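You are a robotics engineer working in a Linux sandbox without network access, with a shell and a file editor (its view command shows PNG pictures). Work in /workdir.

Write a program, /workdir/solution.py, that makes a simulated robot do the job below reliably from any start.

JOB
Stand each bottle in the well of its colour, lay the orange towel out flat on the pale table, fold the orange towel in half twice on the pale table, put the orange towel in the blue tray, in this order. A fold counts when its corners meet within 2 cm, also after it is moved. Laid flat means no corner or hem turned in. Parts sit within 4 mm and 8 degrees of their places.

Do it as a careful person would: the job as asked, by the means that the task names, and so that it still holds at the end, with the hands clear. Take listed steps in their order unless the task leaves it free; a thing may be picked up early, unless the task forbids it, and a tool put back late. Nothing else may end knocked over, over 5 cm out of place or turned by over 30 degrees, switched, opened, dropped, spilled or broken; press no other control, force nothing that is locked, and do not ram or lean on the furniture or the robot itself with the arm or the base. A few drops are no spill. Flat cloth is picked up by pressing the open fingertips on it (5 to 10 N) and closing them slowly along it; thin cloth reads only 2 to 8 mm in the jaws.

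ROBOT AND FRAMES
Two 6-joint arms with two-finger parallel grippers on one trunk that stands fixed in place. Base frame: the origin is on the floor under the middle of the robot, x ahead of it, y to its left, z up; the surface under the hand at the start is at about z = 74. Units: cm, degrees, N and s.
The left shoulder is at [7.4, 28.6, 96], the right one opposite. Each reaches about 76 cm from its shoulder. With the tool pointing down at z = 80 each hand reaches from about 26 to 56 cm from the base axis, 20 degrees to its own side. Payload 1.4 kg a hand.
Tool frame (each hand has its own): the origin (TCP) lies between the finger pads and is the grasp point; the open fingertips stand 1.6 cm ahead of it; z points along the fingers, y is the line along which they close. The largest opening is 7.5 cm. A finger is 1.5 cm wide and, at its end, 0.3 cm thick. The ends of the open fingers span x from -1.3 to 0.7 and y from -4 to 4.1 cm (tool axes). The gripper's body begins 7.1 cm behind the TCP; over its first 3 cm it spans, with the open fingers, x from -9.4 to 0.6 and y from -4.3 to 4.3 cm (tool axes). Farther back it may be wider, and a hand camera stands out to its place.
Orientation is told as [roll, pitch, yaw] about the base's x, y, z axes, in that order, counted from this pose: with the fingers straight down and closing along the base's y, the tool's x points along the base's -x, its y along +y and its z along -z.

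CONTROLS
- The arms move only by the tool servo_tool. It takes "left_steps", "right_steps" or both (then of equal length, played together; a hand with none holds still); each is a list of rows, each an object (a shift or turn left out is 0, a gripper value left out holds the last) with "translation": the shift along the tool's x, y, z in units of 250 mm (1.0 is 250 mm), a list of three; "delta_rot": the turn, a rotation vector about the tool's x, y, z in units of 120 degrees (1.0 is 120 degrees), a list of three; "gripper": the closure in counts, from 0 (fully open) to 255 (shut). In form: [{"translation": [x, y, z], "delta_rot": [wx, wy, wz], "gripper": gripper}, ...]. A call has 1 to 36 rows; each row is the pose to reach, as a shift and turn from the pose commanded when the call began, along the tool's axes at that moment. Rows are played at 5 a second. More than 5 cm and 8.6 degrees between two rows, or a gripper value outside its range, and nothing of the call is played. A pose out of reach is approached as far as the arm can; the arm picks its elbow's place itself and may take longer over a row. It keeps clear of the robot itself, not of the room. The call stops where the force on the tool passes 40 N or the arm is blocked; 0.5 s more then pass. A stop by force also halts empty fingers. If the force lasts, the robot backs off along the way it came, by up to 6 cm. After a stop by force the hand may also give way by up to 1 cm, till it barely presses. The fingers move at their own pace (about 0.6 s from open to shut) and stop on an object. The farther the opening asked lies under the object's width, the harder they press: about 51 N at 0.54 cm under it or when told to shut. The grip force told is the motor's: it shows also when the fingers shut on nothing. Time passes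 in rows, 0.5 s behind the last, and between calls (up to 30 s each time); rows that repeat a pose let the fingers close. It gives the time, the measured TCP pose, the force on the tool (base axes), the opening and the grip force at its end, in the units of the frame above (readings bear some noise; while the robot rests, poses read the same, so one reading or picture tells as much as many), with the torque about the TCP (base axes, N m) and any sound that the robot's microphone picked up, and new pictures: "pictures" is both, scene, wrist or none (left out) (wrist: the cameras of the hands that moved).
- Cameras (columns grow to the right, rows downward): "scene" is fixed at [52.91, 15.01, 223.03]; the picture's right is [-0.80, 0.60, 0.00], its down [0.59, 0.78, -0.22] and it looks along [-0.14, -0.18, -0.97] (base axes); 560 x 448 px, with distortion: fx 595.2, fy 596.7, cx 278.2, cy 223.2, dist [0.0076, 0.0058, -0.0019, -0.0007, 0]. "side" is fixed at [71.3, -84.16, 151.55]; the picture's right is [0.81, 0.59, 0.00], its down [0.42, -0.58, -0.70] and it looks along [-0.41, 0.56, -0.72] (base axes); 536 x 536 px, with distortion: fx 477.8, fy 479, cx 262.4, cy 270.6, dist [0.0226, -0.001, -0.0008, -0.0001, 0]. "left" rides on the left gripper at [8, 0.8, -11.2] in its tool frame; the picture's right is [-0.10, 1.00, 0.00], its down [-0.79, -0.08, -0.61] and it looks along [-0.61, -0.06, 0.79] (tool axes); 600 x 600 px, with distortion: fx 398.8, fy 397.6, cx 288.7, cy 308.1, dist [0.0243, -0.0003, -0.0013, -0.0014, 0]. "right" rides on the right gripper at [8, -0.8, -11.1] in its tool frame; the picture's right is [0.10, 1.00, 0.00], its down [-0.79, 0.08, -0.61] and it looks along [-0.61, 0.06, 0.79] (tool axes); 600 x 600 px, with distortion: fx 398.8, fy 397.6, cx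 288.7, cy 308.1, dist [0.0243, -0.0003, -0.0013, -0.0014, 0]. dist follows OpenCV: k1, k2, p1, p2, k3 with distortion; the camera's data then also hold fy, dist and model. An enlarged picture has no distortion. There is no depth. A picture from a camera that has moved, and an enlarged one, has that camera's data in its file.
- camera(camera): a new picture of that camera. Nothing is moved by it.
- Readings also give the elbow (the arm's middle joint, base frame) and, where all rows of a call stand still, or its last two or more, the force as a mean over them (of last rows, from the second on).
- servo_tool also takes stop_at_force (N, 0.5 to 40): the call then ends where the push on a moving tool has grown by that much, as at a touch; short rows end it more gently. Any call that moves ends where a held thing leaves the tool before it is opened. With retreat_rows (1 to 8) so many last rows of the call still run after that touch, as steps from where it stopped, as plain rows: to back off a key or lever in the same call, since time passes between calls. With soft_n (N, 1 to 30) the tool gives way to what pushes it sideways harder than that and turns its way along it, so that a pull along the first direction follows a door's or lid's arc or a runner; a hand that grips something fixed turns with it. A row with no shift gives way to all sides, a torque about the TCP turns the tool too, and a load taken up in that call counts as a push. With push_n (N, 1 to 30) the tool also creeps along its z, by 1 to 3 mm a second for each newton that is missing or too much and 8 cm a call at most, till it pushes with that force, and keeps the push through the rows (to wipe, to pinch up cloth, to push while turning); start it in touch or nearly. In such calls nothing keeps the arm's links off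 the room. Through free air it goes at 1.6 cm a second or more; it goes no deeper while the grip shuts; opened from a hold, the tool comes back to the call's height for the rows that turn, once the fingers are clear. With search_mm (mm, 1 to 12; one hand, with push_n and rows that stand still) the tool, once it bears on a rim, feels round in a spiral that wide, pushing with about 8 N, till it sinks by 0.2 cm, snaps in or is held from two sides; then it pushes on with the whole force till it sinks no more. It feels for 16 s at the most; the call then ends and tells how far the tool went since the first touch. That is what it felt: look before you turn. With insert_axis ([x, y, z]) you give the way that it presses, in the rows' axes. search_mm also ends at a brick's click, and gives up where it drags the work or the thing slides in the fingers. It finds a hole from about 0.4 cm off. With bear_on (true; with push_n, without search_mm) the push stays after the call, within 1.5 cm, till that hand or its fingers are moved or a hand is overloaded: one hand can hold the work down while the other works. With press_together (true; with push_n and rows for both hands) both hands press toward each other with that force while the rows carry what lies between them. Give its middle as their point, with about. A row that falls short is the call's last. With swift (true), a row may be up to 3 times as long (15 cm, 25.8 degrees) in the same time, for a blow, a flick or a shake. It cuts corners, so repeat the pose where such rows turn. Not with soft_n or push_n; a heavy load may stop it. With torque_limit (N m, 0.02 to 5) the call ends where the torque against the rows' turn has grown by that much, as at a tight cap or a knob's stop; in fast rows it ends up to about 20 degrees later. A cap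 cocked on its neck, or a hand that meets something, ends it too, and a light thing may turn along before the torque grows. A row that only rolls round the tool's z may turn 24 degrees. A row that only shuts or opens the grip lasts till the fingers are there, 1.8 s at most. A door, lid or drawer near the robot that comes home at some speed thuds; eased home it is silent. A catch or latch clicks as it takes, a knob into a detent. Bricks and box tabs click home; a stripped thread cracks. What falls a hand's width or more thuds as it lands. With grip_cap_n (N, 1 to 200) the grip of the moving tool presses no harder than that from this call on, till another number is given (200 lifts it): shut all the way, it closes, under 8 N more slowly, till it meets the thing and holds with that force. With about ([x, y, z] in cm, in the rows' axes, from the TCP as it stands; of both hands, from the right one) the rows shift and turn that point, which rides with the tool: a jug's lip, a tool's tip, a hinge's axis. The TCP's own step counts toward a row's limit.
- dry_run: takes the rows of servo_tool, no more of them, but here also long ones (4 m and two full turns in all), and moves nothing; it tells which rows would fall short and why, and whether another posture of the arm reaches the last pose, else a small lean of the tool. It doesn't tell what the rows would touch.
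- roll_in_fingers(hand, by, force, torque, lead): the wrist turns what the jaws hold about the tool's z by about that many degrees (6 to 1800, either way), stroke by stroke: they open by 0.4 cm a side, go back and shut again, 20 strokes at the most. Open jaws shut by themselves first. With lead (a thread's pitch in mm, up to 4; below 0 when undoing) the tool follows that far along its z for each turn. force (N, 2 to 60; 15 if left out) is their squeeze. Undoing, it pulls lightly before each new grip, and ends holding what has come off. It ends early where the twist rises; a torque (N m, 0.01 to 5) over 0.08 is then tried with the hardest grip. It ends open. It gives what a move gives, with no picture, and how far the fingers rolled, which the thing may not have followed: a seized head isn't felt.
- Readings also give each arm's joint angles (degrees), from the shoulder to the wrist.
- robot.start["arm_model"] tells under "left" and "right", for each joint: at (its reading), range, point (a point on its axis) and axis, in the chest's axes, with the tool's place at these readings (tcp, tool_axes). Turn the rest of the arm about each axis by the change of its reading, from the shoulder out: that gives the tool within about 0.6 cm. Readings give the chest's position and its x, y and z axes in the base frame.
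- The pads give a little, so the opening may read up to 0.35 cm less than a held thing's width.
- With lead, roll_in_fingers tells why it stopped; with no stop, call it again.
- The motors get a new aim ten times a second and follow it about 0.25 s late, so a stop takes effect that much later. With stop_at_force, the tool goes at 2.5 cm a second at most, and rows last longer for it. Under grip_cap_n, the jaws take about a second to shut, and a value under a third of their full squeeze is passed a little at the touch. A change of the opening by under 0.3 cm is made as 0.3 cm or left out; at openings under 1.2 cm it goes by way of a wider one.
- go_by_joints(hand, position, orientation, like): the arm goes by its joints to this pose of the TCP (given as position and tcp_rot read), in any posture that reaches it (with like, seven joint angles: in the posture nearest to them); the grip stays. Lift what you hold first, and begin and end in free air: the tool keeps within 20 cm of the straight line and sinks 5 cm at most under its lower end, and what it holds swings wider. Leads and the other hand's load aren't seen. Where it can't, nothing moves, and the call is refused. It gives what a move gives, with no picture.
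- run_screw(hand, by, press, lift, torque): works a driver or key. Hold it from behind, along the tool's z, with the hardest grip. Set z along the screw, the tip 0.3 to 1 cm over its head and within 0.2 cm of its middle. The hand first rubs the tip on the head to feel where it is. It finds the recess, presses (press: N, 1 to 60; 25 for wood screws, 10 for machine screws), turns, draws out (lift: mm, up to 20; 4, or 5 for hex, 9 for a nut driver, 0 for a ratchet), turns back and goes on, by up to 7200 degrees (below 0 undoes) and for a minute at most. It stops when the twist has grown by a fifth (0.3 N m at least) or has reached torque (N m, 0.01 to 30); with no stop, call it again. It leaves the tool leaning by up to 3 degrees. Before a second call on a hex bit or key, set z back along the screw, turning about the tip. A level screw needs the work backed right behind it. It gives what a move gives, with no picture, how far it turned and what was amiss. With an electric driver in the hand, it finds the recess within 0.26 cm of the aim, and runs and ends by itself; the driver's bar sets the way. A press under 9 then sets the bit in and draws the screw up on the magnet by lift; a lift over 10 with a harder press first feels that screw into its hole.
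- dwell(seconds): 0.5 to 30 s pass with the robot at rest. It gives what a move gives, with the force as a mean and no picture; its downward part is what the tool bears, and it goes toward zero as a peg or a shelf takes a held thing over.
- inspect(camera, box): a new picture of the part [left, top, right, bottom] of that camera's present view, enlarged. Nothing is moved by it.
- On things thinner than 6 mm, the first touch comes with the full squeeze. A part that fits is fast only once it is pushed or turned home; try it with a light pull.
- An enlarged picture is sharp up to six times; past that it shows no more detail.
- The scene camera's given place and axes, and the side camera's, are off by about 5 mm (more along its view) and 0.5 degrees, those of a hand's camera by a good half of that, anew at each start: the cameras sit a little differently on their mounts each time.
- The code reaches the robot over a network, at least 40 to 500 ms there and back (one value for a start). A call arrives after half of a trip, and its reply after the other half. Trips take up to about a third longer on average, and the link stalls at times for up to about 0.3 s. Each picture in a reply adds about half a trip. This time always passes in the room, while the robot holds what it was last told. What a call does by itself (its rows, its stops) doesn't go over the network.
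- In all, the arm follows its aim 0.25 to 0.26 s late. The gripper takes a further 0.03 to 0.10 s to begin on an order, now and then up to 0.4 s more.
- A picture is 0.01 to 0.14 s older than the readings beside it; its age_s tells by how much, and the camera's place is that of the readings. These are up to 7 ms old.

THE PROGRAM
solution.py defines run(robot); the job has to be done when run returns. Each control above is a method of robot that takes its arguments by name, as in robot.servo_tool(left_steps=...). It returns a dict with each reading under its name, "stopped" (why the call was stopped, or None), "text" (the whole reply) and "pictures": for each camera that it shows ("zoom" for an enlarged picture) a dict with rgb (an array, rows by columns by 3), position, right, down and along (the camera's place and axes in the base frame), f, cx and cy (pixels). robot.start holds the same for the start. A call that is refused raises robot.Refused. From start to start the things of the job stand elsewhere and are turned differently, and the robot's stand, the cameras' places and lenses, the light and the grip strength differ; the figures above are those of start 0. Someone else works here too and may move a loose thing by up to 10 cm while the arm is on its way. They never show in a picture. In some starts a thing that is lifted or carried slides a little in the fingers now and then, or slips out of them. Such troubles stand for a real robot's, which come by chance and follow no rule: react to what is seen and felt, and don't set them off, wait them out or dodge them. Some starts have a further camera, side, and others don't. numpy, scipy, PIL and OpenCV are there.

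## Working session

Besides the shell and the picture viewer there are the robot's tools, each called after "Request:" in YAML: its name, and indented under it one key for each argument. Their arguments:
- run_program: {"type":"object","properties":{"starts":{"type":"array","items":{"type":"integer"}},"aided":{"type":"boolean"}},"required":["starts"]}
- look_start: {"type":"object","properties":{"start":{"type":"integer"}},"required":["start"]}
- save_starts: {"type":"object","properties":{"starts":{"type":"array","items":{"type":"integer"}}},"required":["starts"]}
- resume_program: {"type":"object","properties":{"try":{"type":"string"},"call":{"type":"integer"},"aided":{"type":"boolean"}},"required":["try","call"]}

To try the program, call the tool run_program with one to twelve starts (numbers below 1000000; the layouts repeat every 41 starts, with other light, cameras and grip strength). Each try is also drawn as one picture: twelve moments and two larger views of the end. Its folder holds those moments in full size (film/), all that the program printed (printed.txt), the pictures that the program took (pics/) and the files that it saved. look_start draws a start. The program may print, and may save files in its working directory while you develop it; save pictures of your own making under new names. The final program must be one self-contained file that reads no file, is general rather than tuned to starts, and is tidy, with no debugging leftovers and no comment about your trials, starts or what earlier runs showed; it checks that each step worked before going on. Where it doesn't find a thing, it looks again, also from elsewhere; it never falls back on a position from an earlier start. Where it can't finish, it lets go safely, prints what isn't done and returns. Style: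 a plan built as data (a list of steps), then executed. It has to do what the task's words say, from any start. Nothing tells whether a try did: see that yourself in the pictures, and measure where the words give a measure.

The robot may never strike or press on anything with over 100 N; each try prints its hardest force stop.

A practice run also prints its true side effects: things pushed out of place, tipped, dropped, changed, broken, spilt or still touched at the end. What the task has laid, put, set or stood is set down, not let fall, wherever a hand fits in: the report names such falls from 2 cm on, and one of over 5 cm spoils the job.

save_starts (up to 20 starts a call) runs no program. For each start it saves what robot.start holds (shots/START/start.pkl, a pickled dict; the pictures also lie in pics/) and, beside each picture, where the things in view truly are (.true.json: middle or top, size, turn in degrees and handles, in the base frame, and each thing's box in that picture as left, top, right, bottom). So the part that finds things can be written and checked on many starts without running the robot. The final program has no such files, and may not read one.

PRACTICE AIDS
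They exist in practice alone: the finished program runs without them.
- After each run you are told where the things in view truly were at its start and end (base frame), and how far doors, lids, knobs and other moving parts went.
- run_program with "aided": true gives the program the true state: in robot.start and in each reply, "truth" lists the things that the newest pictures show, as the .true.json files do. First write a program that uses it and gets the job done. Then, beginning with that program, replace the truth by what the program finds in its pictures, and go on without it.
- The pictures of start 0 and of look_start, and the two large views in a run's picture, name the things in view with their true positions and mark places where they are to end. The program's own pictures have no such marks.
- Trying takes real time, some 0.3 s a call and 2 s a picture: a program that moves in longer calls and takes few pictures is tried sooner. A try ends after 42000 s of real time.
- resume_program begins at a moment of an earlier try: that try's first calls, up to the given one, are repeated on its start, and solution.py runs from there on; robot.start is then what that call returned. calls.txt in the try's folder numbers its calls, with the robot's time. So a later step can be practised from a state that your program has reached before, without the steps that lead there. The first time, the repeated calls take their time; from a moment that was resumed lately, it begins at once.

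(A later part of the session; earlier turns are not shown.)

```bash
cd /workdir && dev/k.sh 039 | cut -c1-200 | head -120; wc -l src/*.py
```

```text
== 039_start10

[26 29s] TOWEL area 365.9 at [36.22 -17.45] 18.35 sides [22.43 15.34 18.91 13.35] ragged 5.47 flaws [13.2, 4.3, 11.2, 4.8, 58.1, 11.9, 12.0, 3.2, 12.4, 9.6, 16.5, 5.0] top 81.5 open 0.3 gaps03,12,01,2
[26 29s] STEP lay the towel out flat 1
[47 81s] TOWEL area 1120.89 at [51.3 -10.38] -4.34 sides [29.52 37.78 28.66 37.48] ragged 0.9 flaws [0.1, 0.5, 1.3, 0.4] top 76.0 open 0.84 gaps03,12,01,23 [38.02 37.56 29.53 28.99]
[47 81s] STEP lay the towel out flat 2
[70 122s] TOWEL area 1267.07 at [43.92 -10.87] 2.72 sides [29.26 43.33 29.14 41.05] ragged 0.5 flaws [0.3, 0.1, 0.1, 1.7] top 76.2 open 0.94 gaps03,12,01,23 [43.54 40.75 29.21 29.56]
[70 122s] STEP lay the towel out flat 3
[91 167s] TOWEL area 1016.1 at [51.61 -10.31] -0.39 sides [29.17 34.08 29.39 34.05] ragged 0.48 flaws [0.1, 0.0, 0.1, 0.2] top 76.1 open 0.76 gaps03,12,01,23 [24.62 23.16 28.61 29.41]
[91 167s] STEP lay the towel out flat 4
[114 208s] TOWEL area 1338.64 at [45.2 -15. ] -7.18 sides [28.79 44.17 29.02 44.98] ragged 0.61 flaws [0.8, 0.2, 0.4, 0.7] top 75.7 open 1.0 gaps03,12,01,23 [44.16 44.89 29.33 28.85]
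[114 208s] STEP fold the towel in half 1
[138 246s] TOWEL area 675.94 at [42.07 -15.8 ] -5.88 sides [29.58 22.56 28.67 22.34] ragged 0.5 flaws [0.0, 0.3, 0.8, 0.4] top 75.9 open 0.52 gaps03,12,01,23 [1.04 0.73 29.25 28.02]
[138 246s] STEP turn the halved towel 1
[147 266s] TOWEL area 671.33 at [38.37 -11.98] 2.39 sides [22.12 29.15 21.88 29.85] ragged 0.58 flaws [0.1, 0.6, 0.2, 0.2] top 75.8 open 0.51 gaps03,12,01,23 [0.82 0.45 29.53 28.54]
[147 266s] STEP fold the towel in half again 1
[152 276s] TROUBLE out of reach
[157 284s] TOWEL area 676.2 at [38.25 -11.92] 2.58 sides [22.2 29.37 21.9 29.85] ragged 0.64 flaws [0.2, 0.6, 0.2, 0.4] top 75.8 open 0.51 gaps03,12,01,23 [0.82 0.45 29.53 28.54]
[157 284s] STEP fold the towel in half again 2
[162 294s] TROUBLE out of reach
[167 302s] TOWEL area 676.25 at [38.25 -11.92] 2.56 sides [22.2 29.36 21.91 29.86] ragged 0.64 flaws [0.1, 0.6, 0.2, 0.3] top 75.8 open 0.51 gaps03,12,01,23 [0.82 0.45 29.53 28.54]

== 039_start14

[27 35s] TOWEL area 368.97 at [43.3 -14.97] 10.98 sides [22.58 16.06 17.73 11.48] ragged 4.5 flaws [11.6, 11.0, 18.9, 8.0, 20.0, 74.6, 52.5, 351.4, 33.6, 6.2] top 81.1 open 0.29 gaps03,12,01,23 [22.1 
[27 35s] STEP make room for the towel 1
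[37 49s] TOWEL area 368.89 at [43.41 -14.92] 10.96 sides [22.99 15.95 17.75 11.29] ragged 4.69 flaws [12.2, 19.4, 6.1, 14.6, 73.5, 55.4, 350.5, 42.1, 5.2, 11.6] top 81.1 open 0.29 gaps03,12,01,23 [22.
[37 49s] tray moved [0.01 6.26 0. ]
[37 49s] STEP lay the towel out flat 1
[44 67s] TROUBLE out of reach
[50 75s] TOWEL area 382.25 at [43.17 -15.38] 10.45 sides [22.48 15.99 18.42 11.41] ragged 4.66 flaws [1.8, 15.6, 9.7, 45.8, 54.0, 352.1, 29.3, 3.3, 5.3, 10.4] top 81.1 open 0.3 gaps03,12,01,23 [22.07 
[50 75s] STEP lay the towel out flat 2
[70 115s] TOWEL area 773.95 at [53.92 -19.38] -2.23 sides [15.86 28.82 30.15 33.7 ] ragged 4.64 flaws [8.0, 1.6, 1.5, 3.0, 0.3] top 78.0 open 0.58 gaps03,12,01,23 [22.53 24.95 15.36 28.41]
[70 115s] STEP lay the towel out flat 3
[70 115s] TROUBLE no two tips of the towel are in reach
[73 119s] TOWEL area 773.52 at [53.98 -19.39] -2.38 sides [15.93 28.79 29.95 33.66] ragged 4.54 flaws [8.0, 1.7, 1.4, 5.5, 0.3] top 78.0 open 0.58 gaps03,12,01,23 [22.53 24.95 15.36 28.41]
[73 119s] STEP lay the towel out flat 4
[93 163s] TOWEL area 704.36 at [60.48 -15.66] 1.36 sides [21.21 23.65 47.8 29.18] ragged 3.95 flaws [0.9, 4.3, 1.4, 8.1, 0.6, 0.2] top 78.4 open 0.53 gaps03,12,01,23 [41.91 39.83 29.56 23.88]
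[93 163s] STEP put the tray back 1
[102 176s] TOWEL area 704.22 at [60.49 -15.68] 1.19 sides [21.25 23.69 47.8 29.14] ragged 3.98 flaws [0.1, 0.9, 4.5, 1.3, 8.2, 0.7] top 78.4 open 0.53 gaps03,12,01,23 [41.91 39.83 29.56 23.88]
[102 176s] tray moved [-0.02 -4.73 0. ]

== 039_start19

[27 34s] TOWEL area 393.26 at [38.4 -7.73] -13.13 sides [21.05 17.44 19.93 13.64] ragged 6.94 flaws [3.8, 6.9, 8.4, 95.9, 3.4, 46.4, 44.6, 2.4, 15.0, 0.5] top 81.4 open 0.31 gaps03,12,01,23 [24.03 8.0
[27 34s] STEP lay the towel out flat 1
[33 51s] TROUBLE the right hand holds no cloth
[42 62s] TOWEL area 408.82 at [38.51 -8.53] -4.78 sides [23.11 15.22 20.65 14.56] ragged 6.6 flaws [1.3, 5.4, 5.2, 6.9, 95.6, 2.5, 21.0, 8.5, 5.8, 13.4, 65.0, 74.8] top 81.5 open 0.32 gaps03,12,01,23 
[42 62s] STEP lay the towel out flat 2
[63 104s] TOWEL area 631.61 at [57.08 -8.27] 7.52 sides [19.95 29.51 18.09 26.48] ragged 8.33 flaws [0.1, 1.1, 0.7, 5.1, 5.1, 3.9] top 79.3 open 0.48 gaps03,12,01,23 [24.45 17.8 16.98 24.33]
[63 104s] STEP lay the towel out flat 3
[82 145s] TOWEL area 1046.35 at [50.98 -0. ] -2.54 sides [19.43 33.61 29.9 36.47] ragged 6.2 flaws [0.4, 0.5, 6.1, 7.6] top 77.1 open 0.79 gaps03,12,01,23 [33.36 28.46 24.41 21.97]
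[82 145s] STEP lay the towel out flat 4
[101 185s] TOWEL area 840.54 at [51.13 1.17] -5.25 sides [23.33 35.53 23.47 29.83] ragged 3.42 flaws [0.4, 0.5, 9.2, 19.4, 0.7, 10.7] top 78.7 open 0.63 gaps03,12,01,23 [27.41 29.27 23.36 15.24]

== 039_start23

[26 33s] TOWEL area 333.36 at [44.69 -17.73] -4.36 sides [22.42 14.1 20.62 10.56] ragged 5.04 flaws [36.2, 0.5, 4.7, 27.3, 6.9, 1.2, 7.4, 60.4, 48.5, 2.9, 7.2, 38.6, 76.9, 4.4] top 81.2 open 0.27 gaps
[26 33s] STEP lay the towel out flat 1
[46 84s] TOWEL area 1019.39 at [53.03 -24.42] 0.26 sides [29.37 34. 29.61 34.12] ragged 0.83 flaws [0.0, 26.0, 0.4, 0.4, 0.4] top 78.4 open 0.76 gaps03,12,01,23 [25.56 26.4 29.51 27.9 ]
[46 84s] STEP lay the towel out flat 2
[69 131s] TOWEL area 1074.97 at [40.71 -21.25] -2.78 sides [28.31 36.13 29.15 35.49] ragged 1.44 flaws [0.1, 0.2, 0.4, 2.1] top 76.8 open 0.8 gaps03,12,01,23 [36.34 35.11 28.45 29.4 ]
[69 131s] STEP lay the towel out flat 3
[90 180s] TOWEL area 1109.24 at [51.94 -20.67] -9.69 sides [29.21 38.03 29.81 34.43] ragged 1.13 flaws [0.4, 25.6, 0.2, 3.9, 0.3] top 76.4 open 0.83 gaps03,12,01,23 [32.69 26.6 27.65 29.23]
[90 180s] STEP lay the towel out flat 4
[113 226s] TOWEL area 1260.35 at [44.09 -22.23] -4.43 sides [28.85 43.83 29.14 40.43] ragged 7.29 flaws [0.3, 0.2, 0.4, 3.1, 0.7, 2.2] top 77.0 open 0.95 gaps03,12,01,23 [43.81 40.28 29.3 28.98]

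== 039_start25

[27 35s] TOWEL area 360.88 at [32.68 -15.1 ] 34.01 sides [17.01 20.31 16.17 17.35] ragged 7.27 flaws [23.8, 4.0, 16.7, 3.7, 65.3, 97.5, 5.6, 4.0, 73.8, 24.8, 1.6, 28.1, 8.0, 13.8] top 81.1 open 0.3 ga
[27 35s] STEP lay the towel out flat 1
[47 76s] TOWEL area 693.51 at [54.35 -13.1 ] 5.33 sides [13.36 27.22 27.01 33.19] ragged 4.16 flaws [0.3, 6.5, 21.7, 0.6, 26.8] top 79.5 open 0.53 gaps03,12,01,23 [21.2 23.59 13.35 18.61]
[47 76s] STEP lay the towel out flat 2
[68 120s] TOWEL area 467.33 at [58.37 -7.86] 12.89 sides [19.55 18.91 20.89 19.44] ragged 5.24 flaws [13.2, 0.7, 9.4, 0.0, 23.2, 0.6, 11.7, 15.4, 18.4, 4.9] top 79.2 open 0.36 gaps03,12,01,23 [21.32 2
[68 120s] STEP lay the towel out flat 3
[87 165s] TOWEL area 605.45 at [60.69 -6.31] -0.41 sides [30.39 19. 51.87 19.14] ragged 3.95 flaws [1.6, 26.3, 11.4, 0.7] top 78.0 open 0.47 gaps03,12,01,23 [44.03 42.91 13.67 19.33]
[87 165s] STEP lay the towel out flat 4
[106 207s] TOWEL area 625.1 at [62.7 -10.47] 0.13 sides [38.36 9.15 45.44 21.29] ragged 2.63 flaws [17.7, 1.1, 0.3, 25.6, 1.1, 1.8] top 80.3 open 0.48 gaps03,12,01,23 [43.85 33.28 3.8 15.71]

== 039_start7

[26 32s] TOWEL area 371.67 at [41.91 -12.02] -9.1 sides [21.84 16.03 20.57 12.46] ragged 6.95 flaws [3.2, 12.7, 50.8, 4.3, 13.8, 31.7, 5.8, 17.6, 5.4, 0.3] top 81.1 open 0.3 gaps03,12,01,23 [23.05 7.3
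[26 32s] STEP lay the towel out flat 1
[47 84s] TOWEL area 994.33 at [50.59 -12.54] -5.26 sides [29.36 31.48 28.69 33.91] ragged 3.04 flaws [0.1, 12.0, 1.4, 1.0, 24.3, 0.3] top 77.5 open 0.75 gaps03,12,01,23 [35.64 24.41 29.71 28.21]
[47 84s] STEP lay the towel out flat 2
[70 126s] TOWEL area 1293.01 at [45.03 -12.35] -0.12 sides [28.97 44.19 27.33 44.07] ragged 2.49 flaws [0.3, 0.5, 27.1, 0.1, 2.1] top 76.3 open 0.97 gaps03,12,01,23 [44.22 44.2 29. 27.8 ]
[70 126s] STEP lay the towel out flat 3
[91 173s] TOWEL area 1031.3 at [52.17 -11.71] 0.89 sides [29.08 35.06 27.82 34.57] ragged 1.45 flaws [0.5, 29.0, 0.2, 1.0, 0.2] top 76.9 open 0.77 gaps03,12,01,23 [35.32 34.8 28.01 29.2 ]
[91 173s] STEP lay the towel out flat 4
[114 215s] TOWEL area 1273.75 at [44.91 -12.3 ] 0.5 sides [28.55 43.11 28.84 41.1 ] ragged 1.12 flaws [1.1, 0.3, 1.3, 4.3] top 76.2 open 0.94 gaps03,12,01,23 [43.01 41.11 28.93 28.8 ]

    63 src/dbg.py
    22 src/e1.py
    22 src/e2.py
    26 src/e3.py
    74 src/lib0.py
   105 src/old_p6.py
   513 src/p1_base.py
   184 src/p2_reach.py
   149 src/p3_calibrate.py
   286 src/p4_see.py
   323 src/p5_bottles.py
   101 src/p6_towel_see.py
   147 src/p7_cloth.py
   367 src/p8_towel.py
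    75 src/p9_job.py
    13 src/res.py
    57 src/t1.py
    14 src/t10.py
    11 src/t11.py
    23 src/t12.py
    29 src/t13.py
     5 src/t14.py
     9 src/t15.py
    19 src/t16.py
     7 src/t17.py
    27 src/t2.py
    40 src/t3.py
    42 src/t4.py
    40 src/t5.py
    35 src/t6.py
    37 src/t7.py
    19 src/t8.py
    15 src/t9.py
     6 src/tb.py
    29 src/tcommon.py
    30 src/tfold.py
     6 src/tt.py
  2970 total
```

```bash
cd /workdir && cat src/p8_towel.py
```

```text
# ---------------------------------------------------------------- laying the towel flat

WORK_AREA = Grid((17, -62), (70, 16), 4)
HIGH_REACH = 73.8


def survey_tray(rig, room):
    view = rig.look(TABLE.corners())
    with contextlib.suppress(Trouble):
        room.tray = find_tray(view, behind_arms(rig, view.table_points()))
    return view


def survey_towel(rig, room, height=LAYER):
    """With the arms out of the way, find the tray and the towel's outline."""
    raise_hands(rig, room.obstacles())
    clear_view(rig, WORK_AREA.points(), room.obstacles())
    hidden = partial(behind_arms, rig)
    rough = find_towel(survey_tray(rig, room), hidden).points[::8]
    room.towel = find_towel(rig.look(np.vstack([rough + way for way in circle(3, count=8)])),
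                            hidden, height)
    dbg_towel(room)  #dbg


def plan_lane(obstacles):
    """The room beside the flat towel where it fits best, and the frame of its near edge there."""
    x, y, facing = combinations((23, 25, 27), np.arange(-24, 3, 0.5), range(-16, 17, 4))
    x += abs(facing) / 5
    hems = at_height(combinations(np.linspace(-3, 48, 35), TOWEL_WIDTH * np.r_[-0.5, 0.5]).T, 0)
    points = at_height(np.c_[x, y], BOARD_Z)[:, None] + hems @ turn_by(-facing[:, None] * UP)
    gap = np.min([box_distance(box, at_height(points, box.pose.p[2])).min(1) for box in obstacles], 0)
    best = np.argmin(np.maximum(6 - gap, 0) ** 2 + 99 * (gap < -0.4) + ((x - 23) / 2) ** 2
                     + ((y + 5) / 8) ** 2 + (facing / 8) ** 2)
    return gap[best], frame([x[best], y[best], TABLE_Z], facing[best])


def push_tray(rig, room, by):
    """Push the tray's outer wall: from within to move it aside, and from without to bring it back."""
    before, obstacles = room.tray.p, room.obstacles(but=["tray"])
    wall = -TRAY_SIZE[1] / 2 + 0.2 + 0.9 * np.sign(by)
    tips = placed(room.tray, [[0, wall + 2 * np.sign(by), 2], [0, wall - by, 2]])
    yaw, lean = combinations(bearing(room.tray.R[:, 1]) - np.r_[0, 180], range(-24, 25, 8))[..., None]
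    ways = tip_pose(tips, attitude(yaw + [0, 0], lean))
    cost = (lean[:, 0] / 10) ** 2 + awkwardness(rig, "right", ways, obstacles, 7.0).max(1)
    cost += awkwardness(rig, "right", aloft(chosen(ways, np.s_[:, 0])), obstacles, 7.0)
    dbg("push tray", by, cost.min(), yaw[cost.argmin()], lean[cost.argmin()])  #dbg
    if np.isinf(cost.min()):
        raise Trouble("the tray's wall is out of reach")
    start, end = (chosen(ways, (cost.argmin(), k)) for k in (0, 1))
    hover(rig, {"right": start}, room.obstacles(), 7.0)
    rig.go("right", start, stop_at_force=12)
    room.tray_shift += by
    rig.move({"right": [end, shifted(end, unit(start.p - end.p))]}, speed=5)
    rig.move({"right": [shifted(rig.arms["right"].aim, 4 * UP)]})
    survey_towel(rig, room)
    dbg("tray moved", (before - room.tray.p) @ room.tray.R)  #dbg
    room.tray_shift += np.clip((before - room.tray.p) @ room.tray.R[:, 1] / by - 1, -1, 0.3) * by


def spare_room(room, by=0.0):
    """The room beside the flat towel if the tray is moved aside by so much."""
    tray = slab(shifted(room.tray, -by * room.tray.R[:, 1]), TRAY_SIZE, 0.5)
    return plan_lane(room.obstacles(but=["tray"]) + [tray])[0]


def make_room(rig, room):
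    """Move the tray aside as far as the towel needs, over bare table only."""
    need = next((by for by in (3, 4.5, 6, 7.5, 9) if spare_room(room, by) > 4.3), 10)
    beyond = TRAY_SIZE[1] / 2 + np.arange(2.0, need + 2)
    rows = placed(room.tray, at_height(combinations(-beyond, range(-17, 18))[::-1].T, 0))
    clear_view(rig, rows, room.obstacles())
    view = rig.look(rows)
    taken = (sample(wooden(view), view.pixel(rows)) < 0.5) & view.shows(rows, 2) & ~behind_arms(rig, rows)
    blocked = beyond[taken.reshape(len(beyond), -1).mean(1) > 0.15] - TRAY_SIZE[1] / 2
    dbg("make room", need, taken.reshape(len(beyond), -1).mean(1))  #dbg
    by = np.min(blocked - 1.5, initial=need)
    if by < 1:
        raise Trouble("there is no bare table beside the tray")
    push_tray(rig, room, by)


def confirm_towel(rig, hand, point):
    """Make sure, by the camera of a hovering hand, that the towel's edge is still at this point."""
    outline = find_towel(rig.hand_view(hand), lambda points: points[:, 0] < 0, point[2] - TABLE_Z)
    if norm((outline.points - point)[:, :2]).min() > 2.5:
        raise Trouble("the towel is not where it was")


def take_edge(rig, room, corners, layers, goal, splay):
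    """Pinch up the corners of the towel's near edge, to lay them down at the frame goal.

    Gives the hands' yaws to the edge, and where each holds the cloth, counted from its corner.
    """
    line, height, inset = edge_between(*corners), layers * LAYER, 4.0 + 0.4 * layers
    corners, pinches, then = dict(zip(HANDS, corners)), {}, {}
    for hand, side in HANDS.items():
        inward = bearing(line.R[:, 0]) - side * SPLAY
        anchor = corners[hand] + inset * heading(inward - 2 * side * layers) + height * UP
        pinches[hand] = Pinch(anchor, inward, inset + 1.2, 7.0 * (layers - 1))
        end = Pose(placed(goal, local(line, anchor) + 3 * UP),
                   goal.R @ turn("z", side * (splay + SPLAY)))
        then[hand] = joined(end, inverted(Pose(anchor, line.R)))
    cost, poses = plan_pinches(rig, pinches, room.obstacles(), 6, then)
    dbg("take edge", cost, {h: (yaw_of(p.R).round(), p.R[:, 2]) for h, p in poses.items()})  #dbg
    if np.isinf(cost):
        raise Trouble("the towel's corners are out of reach")
    hover(rig, poses, room.obstacles(), inset + 1.2)
    for hand in HANDS:
        confirm_towel(rig, hand, corners[hand] + (height + 0.5) * UP)
    pinned = pinch_cloth(rig, pinches, poses)
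    dbg_hold(rig)  #dbg
    return yaws_to(line, poses), {hand: (pinned[hand] - corners[hand]) @ line.R for hand in HANDS}


def yaws_to(line, poses):
    return {hand: 90 * np.sign(yaw_of(line.R.T @ pose.R)) for hand, pose in poses.items()}


def corner_pairs(outline):
    """Pairs of a left and a right corner, the likeliest ends of a near, short edge first."""
    pairs = []
    for left, right in itertools.permutations(find_corners(outline), 2):
        line, apart = edge_between(left.point, right.point), norm(left.point - right.point)
        facing = abs(bearing(line.R[:, 0]))
        if facing < 100 and 17 < apart < 40:
            cloth = local(line, outline.points)[:, 0]
            doubt = (np.sqrt(min(left.flaw, 16)) + np.sqrt(min(right.flaw, 16))
                     + max(facing - 30, 0) / 10 + line.p[0] / 4 + min(-cloth.min(), cloth.max()) / 3
                     + abs(apart - TOWEL_WIDTH) / (4 if apart < TOWEL_WIDTH else 2))
            pairs.append((doubt, left, right))
    return [pair[1:] for pair in sorted(pairs, key=lambda pair: pair[0])]


def is_short_edge(left, right):
    """Whether two corners lie open at the ends of a short edge that faces the robot."""
    facing = bearing(left.point - right.point) - 90
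    return (abs(norm(left.point - right.point) - TOWEL_WIDTH + 0.8) < 1.8 and abs(facing) < 45
            and all(corner.flaw < 6 and abs(wrapped(bearing(corner.inward) - facing + 45 * side)) < 20
                    for corner, side in ((left, 1), (right, -1))))


def rough_pinches(outline, depth):
    """Pinches for both hands: at two tips of the towel, or beside those that lie against something."""
    def beside(corner, steps):
        loop = np.roll(outline.points, -norm(outline.points - corner.point).argmin() - steps, 0)
        inward = unit(np.cross(UP, loop[10] - loop[-10]))
        return Pinch(loop[0] + depth * inward + LAYER * UP, bearing(inward), 6.2, 0.0)

    for left, right in corner_pairs(outline)[:6]:
        for steps in ((0, 0), (20, 0), (0, -20), (20, -20)):
            yield {"left": beside(left, steps[0]), "right": beside(right, steps[1])}


def shake_out(rig, room, lane):
    """Lift the towel by two tips and lay it away from the robot, so that its free end lies open."""
    obstacles = room.obstacles()
    for pinches in rough_pinches(room.towel, 4.5 + 0.7 * (room.misses % 3)):
        line = edge_between(*(pinch.anchor for pinch in pinches.values()))
        then = joined(shifted(lane, [15, 0, 10]), inverted(line))
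        cost, poses = plan_pinches(rig, pinches, obstacles, 12, dict.fromkeys(HANDS, then))
        dbg("shake out", [(p.anchor, round(p.inward)) for p in pinches.values()], cost)  #dbg
        if np.isfinite(cost):
            break
    else:
        raise Trouble("no two tips of the towel are in reach")
    hover(rig, poses, obstacles, pinches["left"].opening)
    room.misses += 1
    pinch_cloth(rig, pinches, poses)
    room.misses = 0
    over = partial(station, yaws_to(line, poses))
    carry(rig, [over(line, 0, 20, hand_span(rig), -SPLAY, 60),
                over(lane, 12, 40, hand_span(rig), 0, 60)], obstacles)
    carry(rig, [over(lane, 12, 40, 36, 0, 60)], obstacles, stop_at_force=7)
    span = hand_span(rig)
    dbg("span", span)  #dbg
    carry(rig, [over(lane, 0, 46.5, span, 0, 60)], obstacles, speed=12, rest=4)
    dbg_side(rig)  #dbg
    # The free end has to touch down slowly and at a flat angle, or its hem gets tucked under.
    for speed, path in ((6, [(3, 45.2), (21, 37)]), (15, [(29, 28), (37, 17), (41, 5)])):
        carry(rig, [over(lane, *place, span, 0, 60) for place in path], obstacles, speed=speed)
        if speed == 6: dbg_side(rig)  #dbg
    let_go(rig, dict.fromkeys(HANDS, -lane.R[:, 0]), obstacles, stroke=0.5)


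def hand_span(rig):
    return norm(rig.arms["left"].tip - rig.arms["right"].tip)


def taut_span(width, holds):
    return width + holds["left"][1] - holds["right"][1] + 1.4


def draw_out(rig, room, lane, corners):
    """Lift the towel by a short edge, set its free end down far away and draw it back."""
    yaws, holds = take_edge(rig, room, corners, 1, lane, -SPLAY)
    line, span = edge_between(*corners), taut_span(TOWEL_WIDTH, holds)
    over, obstacles = partial(station, yaws), room.obstacles()
    far = next(ahead for ahead in np.arange(52, 0, -0.5) if all(
        norm((placed(lane, [ahead, side * span / 2, 0]) - shoulder(hand))[:2]) < HIGH_REACH
        for hand, side in HANDS.items()))
    end = np.clip(far - 47.5, 1.5, 4.5)
    carry(rig, [over(line, 4, 9, span, -SPLAY, 30), over(line, 8, 28, span, -20, 45),
                over(lane, 26, 47, span, 0, 60), over(lane, far, 45.5, span, 0, 60)],
          obstacles, speed=16, rest=4)
    dbg_side(rig)  #dbg
    carry(rig, [over(lane, far - 3, 44.3, span, 0, 60), over(lane, far - 11, 40, span, 0, 60)],
          obstacles, speed=6)
    dbg_side(rig)  #dbg
    carry(rig, [over(lane, end + 25, 27, span, -10, 45), over(lane, end + 15, 16, span, -20, 30),
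                over(lane, end + 6.5, 7, span, -SPLAY, 20), over(lane, end, 1.6, span, -SPLAY, 15)],
          obstacles, speed=12)
    dbg_hold(rig)  #dbg
    let_go(rig, {hand: -lane.R @ heading(-side * SPLAY) for hand, side in HANDS.items()}, obstacles)


def flatten_towel(rig, room):
    """Hanging free opens one end of the towel, so it is laid out one way and then the other."""
    lane = plan_lane(room.obstacles())[1]
    edges = [pair for pair in corner_pairs(room.towel) if room.shaken and is_short_edge(*pair)]
    room.shaken = False
    if edges:
        draw_out(rig, room, lane, [corner.point for corner in edges[0]])
    else:
        shake_out(rig, room, lane)
        room.shaken = True
    survey_towel(rig, room)


def lies_flat(room):
    sheet = fit_sheet(room.towel)
    sharp = [corner for corner in find_corners(room.towel) if corner.flaw < 6]
    return (len(sharp) == 4 and sheet.ragged < 1.0
            and np.all(abs(sheet.sides - 2 * [TOWEL_WIDTH, TOWEL_LENGTH]) < 1.1))


# ---------------------------------------------------------------- folding and putting away

def plan_slide(rig, obstacles, now, goal, spot):
    """The cost and the hands' ways for sliding the towel by a spot and by the one opposite it."""
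    twist = wrapped(bearing(goal.R[:, 0]) - bearing(now.R[:, 0]))
    yaw, lean, later = combinations(range(-180, 180, 15), *[range(-30, 31, 15)] * 2)[..., None]
    shares = np.linspace(0, 1, 7)
    frames = Pose(now.p + np.minimum(2 * shares[:, None], 1) * (goal.p - now.p),
                  turn("z", shares * twist) @ now.R)
    R = attitude(yaw + shares * twist, lean + shares * (later - lean))
    ways = {hand: tip_pose(frames.p + frames.R @ at_height(side * np.array(spot), 2 * LAYER), R)
            for hand, side in HANDS.items()}
    return best_pair(ways, {
        hand: (np.hypot(lean, later)[:, 0] / 30) ** 2
        + awkwardness(rig, hand, way, obstacles, 6.0).max(1)
        + awkwardness(rig, hand, aloft(chosen(way, np.s_[:, 0])), obstacles, 6.0)
        for hand, way in ways.items()})


def turn_towel(rig, room):
    """Press open fingers on the halved towel and slide it round, so that its hems lie to the right."""
    obstacles, sheet = room.obstacles(), fit_sheet(room.towel)
    lane = plan_lane(obstacles)[1]
    facing = bearing(sheet.pose.R[:, 0]) - 90 * (sheet.sides[0] < sheet.sides[1])
    for spot, twist in itertools.product([(-7.5, 10.5), (-7.5, 7.5)], (-92, -80)):
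        goal = Pose(placed(lane, [15.5, 0, 0]), lane.R @ turn("z", twist))
        cost, ways = plan_slide(rig, obstacles, frame(sheet.pose.p, facing), goal, spot)
        dbg("slide", spot, twist, cost, {h: (yaw_of(w.R)[[0, -1]], w.R[[0, -1], 2, 0]) for h, w in ways.items()})  #dbg
        if np.isfinite(cost):
            break
    else:
        raise Trouble("the halved towel cannot be turned where it lies")
    hover(rig, {hand: chosen(way, 0) for hand, way in ways.items()}, obstacles, 6.0)
    rig.travel({hand: [chosen(way, 0)] for hand, way in ways.items()}, speed=8, loaded=True)
    rig.travel({hand: [chosen(way, k) for k in (0, 0, 0, *range(len(way.p)))]
                for hand, way in ways.items()}, speed=5, push_n=2)
    rig.move({hand: [shifted(arm.aim, 2.5 * UP)] for hand, arm in rig.arms.items()})
    survey_towel(rig, room, 2 * LAYER)


def fold_towel(rig, room, layers):
    """Lay the near edge on the far one."""
    sheet, obstacles = fit_sheet(room.towel), room.obstacles()
    near, width = edge_between(*sheet.corners[:2]), sheet.sides[0]
    # Lifting the whole towel's edge high draws its far end into reach. Its upper half is laid a
    # little to the left, where the second fold will need less cloth for the inner layer.
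    lift, aside = ((6, 27), 0.4) if layers == 1 else ((9, 8), 0.0)
    yaws, holds = take_edge(rig, room, sheet.corners[:2], layers,
                            Pose(placed(near, [22, 0, 0]), near.R), SPLAY)
    over, span = partial(station, yaws), taut_span(width, holds)

    def glance(height):
        view = rig.look(placed(near, rectangle(44, width + 10) + [22, 0, 0]))
        return find_towel(view, partial(behind_arms, rig), height)

    def ending(short):
        return edge_between(*(placed(far, holds[hand] * [-1, 1, 0] + [-by, aside + side * width / 2, 0])
                              for (hand, side), by in zip(HANDS.items(), short)))

    carry(rig, [over(near, 5, 6, span, -SPLAY, 25), over(near, *lift, span, -15, 25)],
          obstacles, speed=12)
    far = find_far_edge(glance(layers * LAYER), near, sheet.sides[2] + 0.3)
    dbg("far edge", local(near, far.p), bearing(far.R[:, 0]) - bearing(near.R[:, 0]), holds)  #dbg
    dbg_side(rig)  #dbg
    end, height = ending([3, 3]), 0.8 + 2 * LAYER * layers
    carry(rig, [over(end, -9, 7.5 + lift[1] / 4, span, 5, 25), over(end, -4, 7, span, 22, 25),
                over(end, 0, height + 1.3, span, SPLAY, 25)], obstacles, speed=10)
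    # The crease rolls on by half of the way that the hands go.
    behind = find_crease(glance(2 * LAYER), far, width, TOWEL_LENGTH / 2 - 0.3) if layers == 1 else None
    end = ending([0.6, 0.6] if behind is None else 3 - np.clip(2 * behind, 0, 5))
    carry(rig, [over(end, 0, height, span, SPLAY, 25)], obstacles, speed=5)
    dbg_hold(rig)  #dbg
    let_go(rig, {hand: far.R @ heading(side * SPLAY) for hand, side in HANDS.items()}, obstacles)
    survey_towel(rig, room, 2 * layers * LAYER)


def has_size(room, width, length, tolerance):
    """Whether the towel is a neat rectangle, so wide across the table and so long ahead."""
    sheet = fit_sheet(room.towel)
    return sheet.ragged < tolerance and np.all(abs(sheet.sides - 2 * [width, length]) < tolerance)


def is_turned(room):
    return has_size(room, 22.1, 29.6, 1.1)


def is_halved(room):
    return has_size(room, 29.6, 22.1, 1.1) or is_turned(room)


def is_quartered(room):
    return has_size(room, 22.3, 14.7, 1.2)


def is_stowed(room):
    inside = np.all(abs(local(room.tray, room.towel.points))[:, :2] < TRAY_SIZE[:2] / 2)
    return inside and has_size(room, 14.7, 22.0, 2.0)


def put_in_tray(rig, room):
    """Hang the folded towel by its four hems, which keeps them together, and trail it in."""
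    hand, obstacles = "right", room.obstacles(but=["tray"])
    edge = edge_between(*fit_sheet(room.towel).corners[1:3])
    pinch = Pinch(placed(edge, [5.9, 0.3, 3.6 * LAYER]), bearing(edge.R[:, 0]), FULL_OPENING, 17.0)
    then = joined(Pose(placed(room.tray, [-11, 0, 5]), room.tray.R), inverted(edge))
    cost, poses = plan_pinches(rig, {hand: pinch}, room.obstacles(), 4, {hand: then})
    dbg("put", cost, yaw_of(poses[hand].R), poses[hand].R[:, 2])  #dbg
    if np.isinf(cost):
        raise Trouble("the folded towel is out of reach")
    hover(rig, poses, room.obstacles(), pinch.opening)
    confirm_towel(rig, hand, edge.p + 2 * UP)
    pinch_cloth(rig, {hand: pinch}, poses)
    dbg_hold(rig, True)  #dbg
    if rig.arms[hand].opening < 0.85:
        raise Trouble("the jaws do not hold all four layers")

    def over(line, ahead, height, lean):
        R = line.R @ turn("y", -lean) @ edge.R.T @ poses[hand].R
        return {hand: Pose(placed(line, [ahead, 0, height]), R)}, 15

    carry(rig, [over(edge, 7, 11, -7), over(edge, 10, 18, -17), over(edge, 13, 26, -17)],
          obstacles, speed=10)
    survey_tray(rig, room)
    carry(rig, [over(room.tray, 12, 26, -17)], obstacles, speed=10, rest=3)
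    dbg_hold(rig, True)  #dbg
    carry(rig, [over(room.tray, 8, 19, -17), over(room.tray, 0.5, 12, -2),
                over(room.tray, -5, 6.5, 5), over(room.tray, -7.5, 3.5, 5)], obstacles, speed=8)
    dbg_hold(rig, True)  #dbg
    let_go(rig, {hand: -room.tray.R[:, 0]}, obstacles, stroke=0.5)
    survey_towel(rig, room, 4 * LAYER)
```

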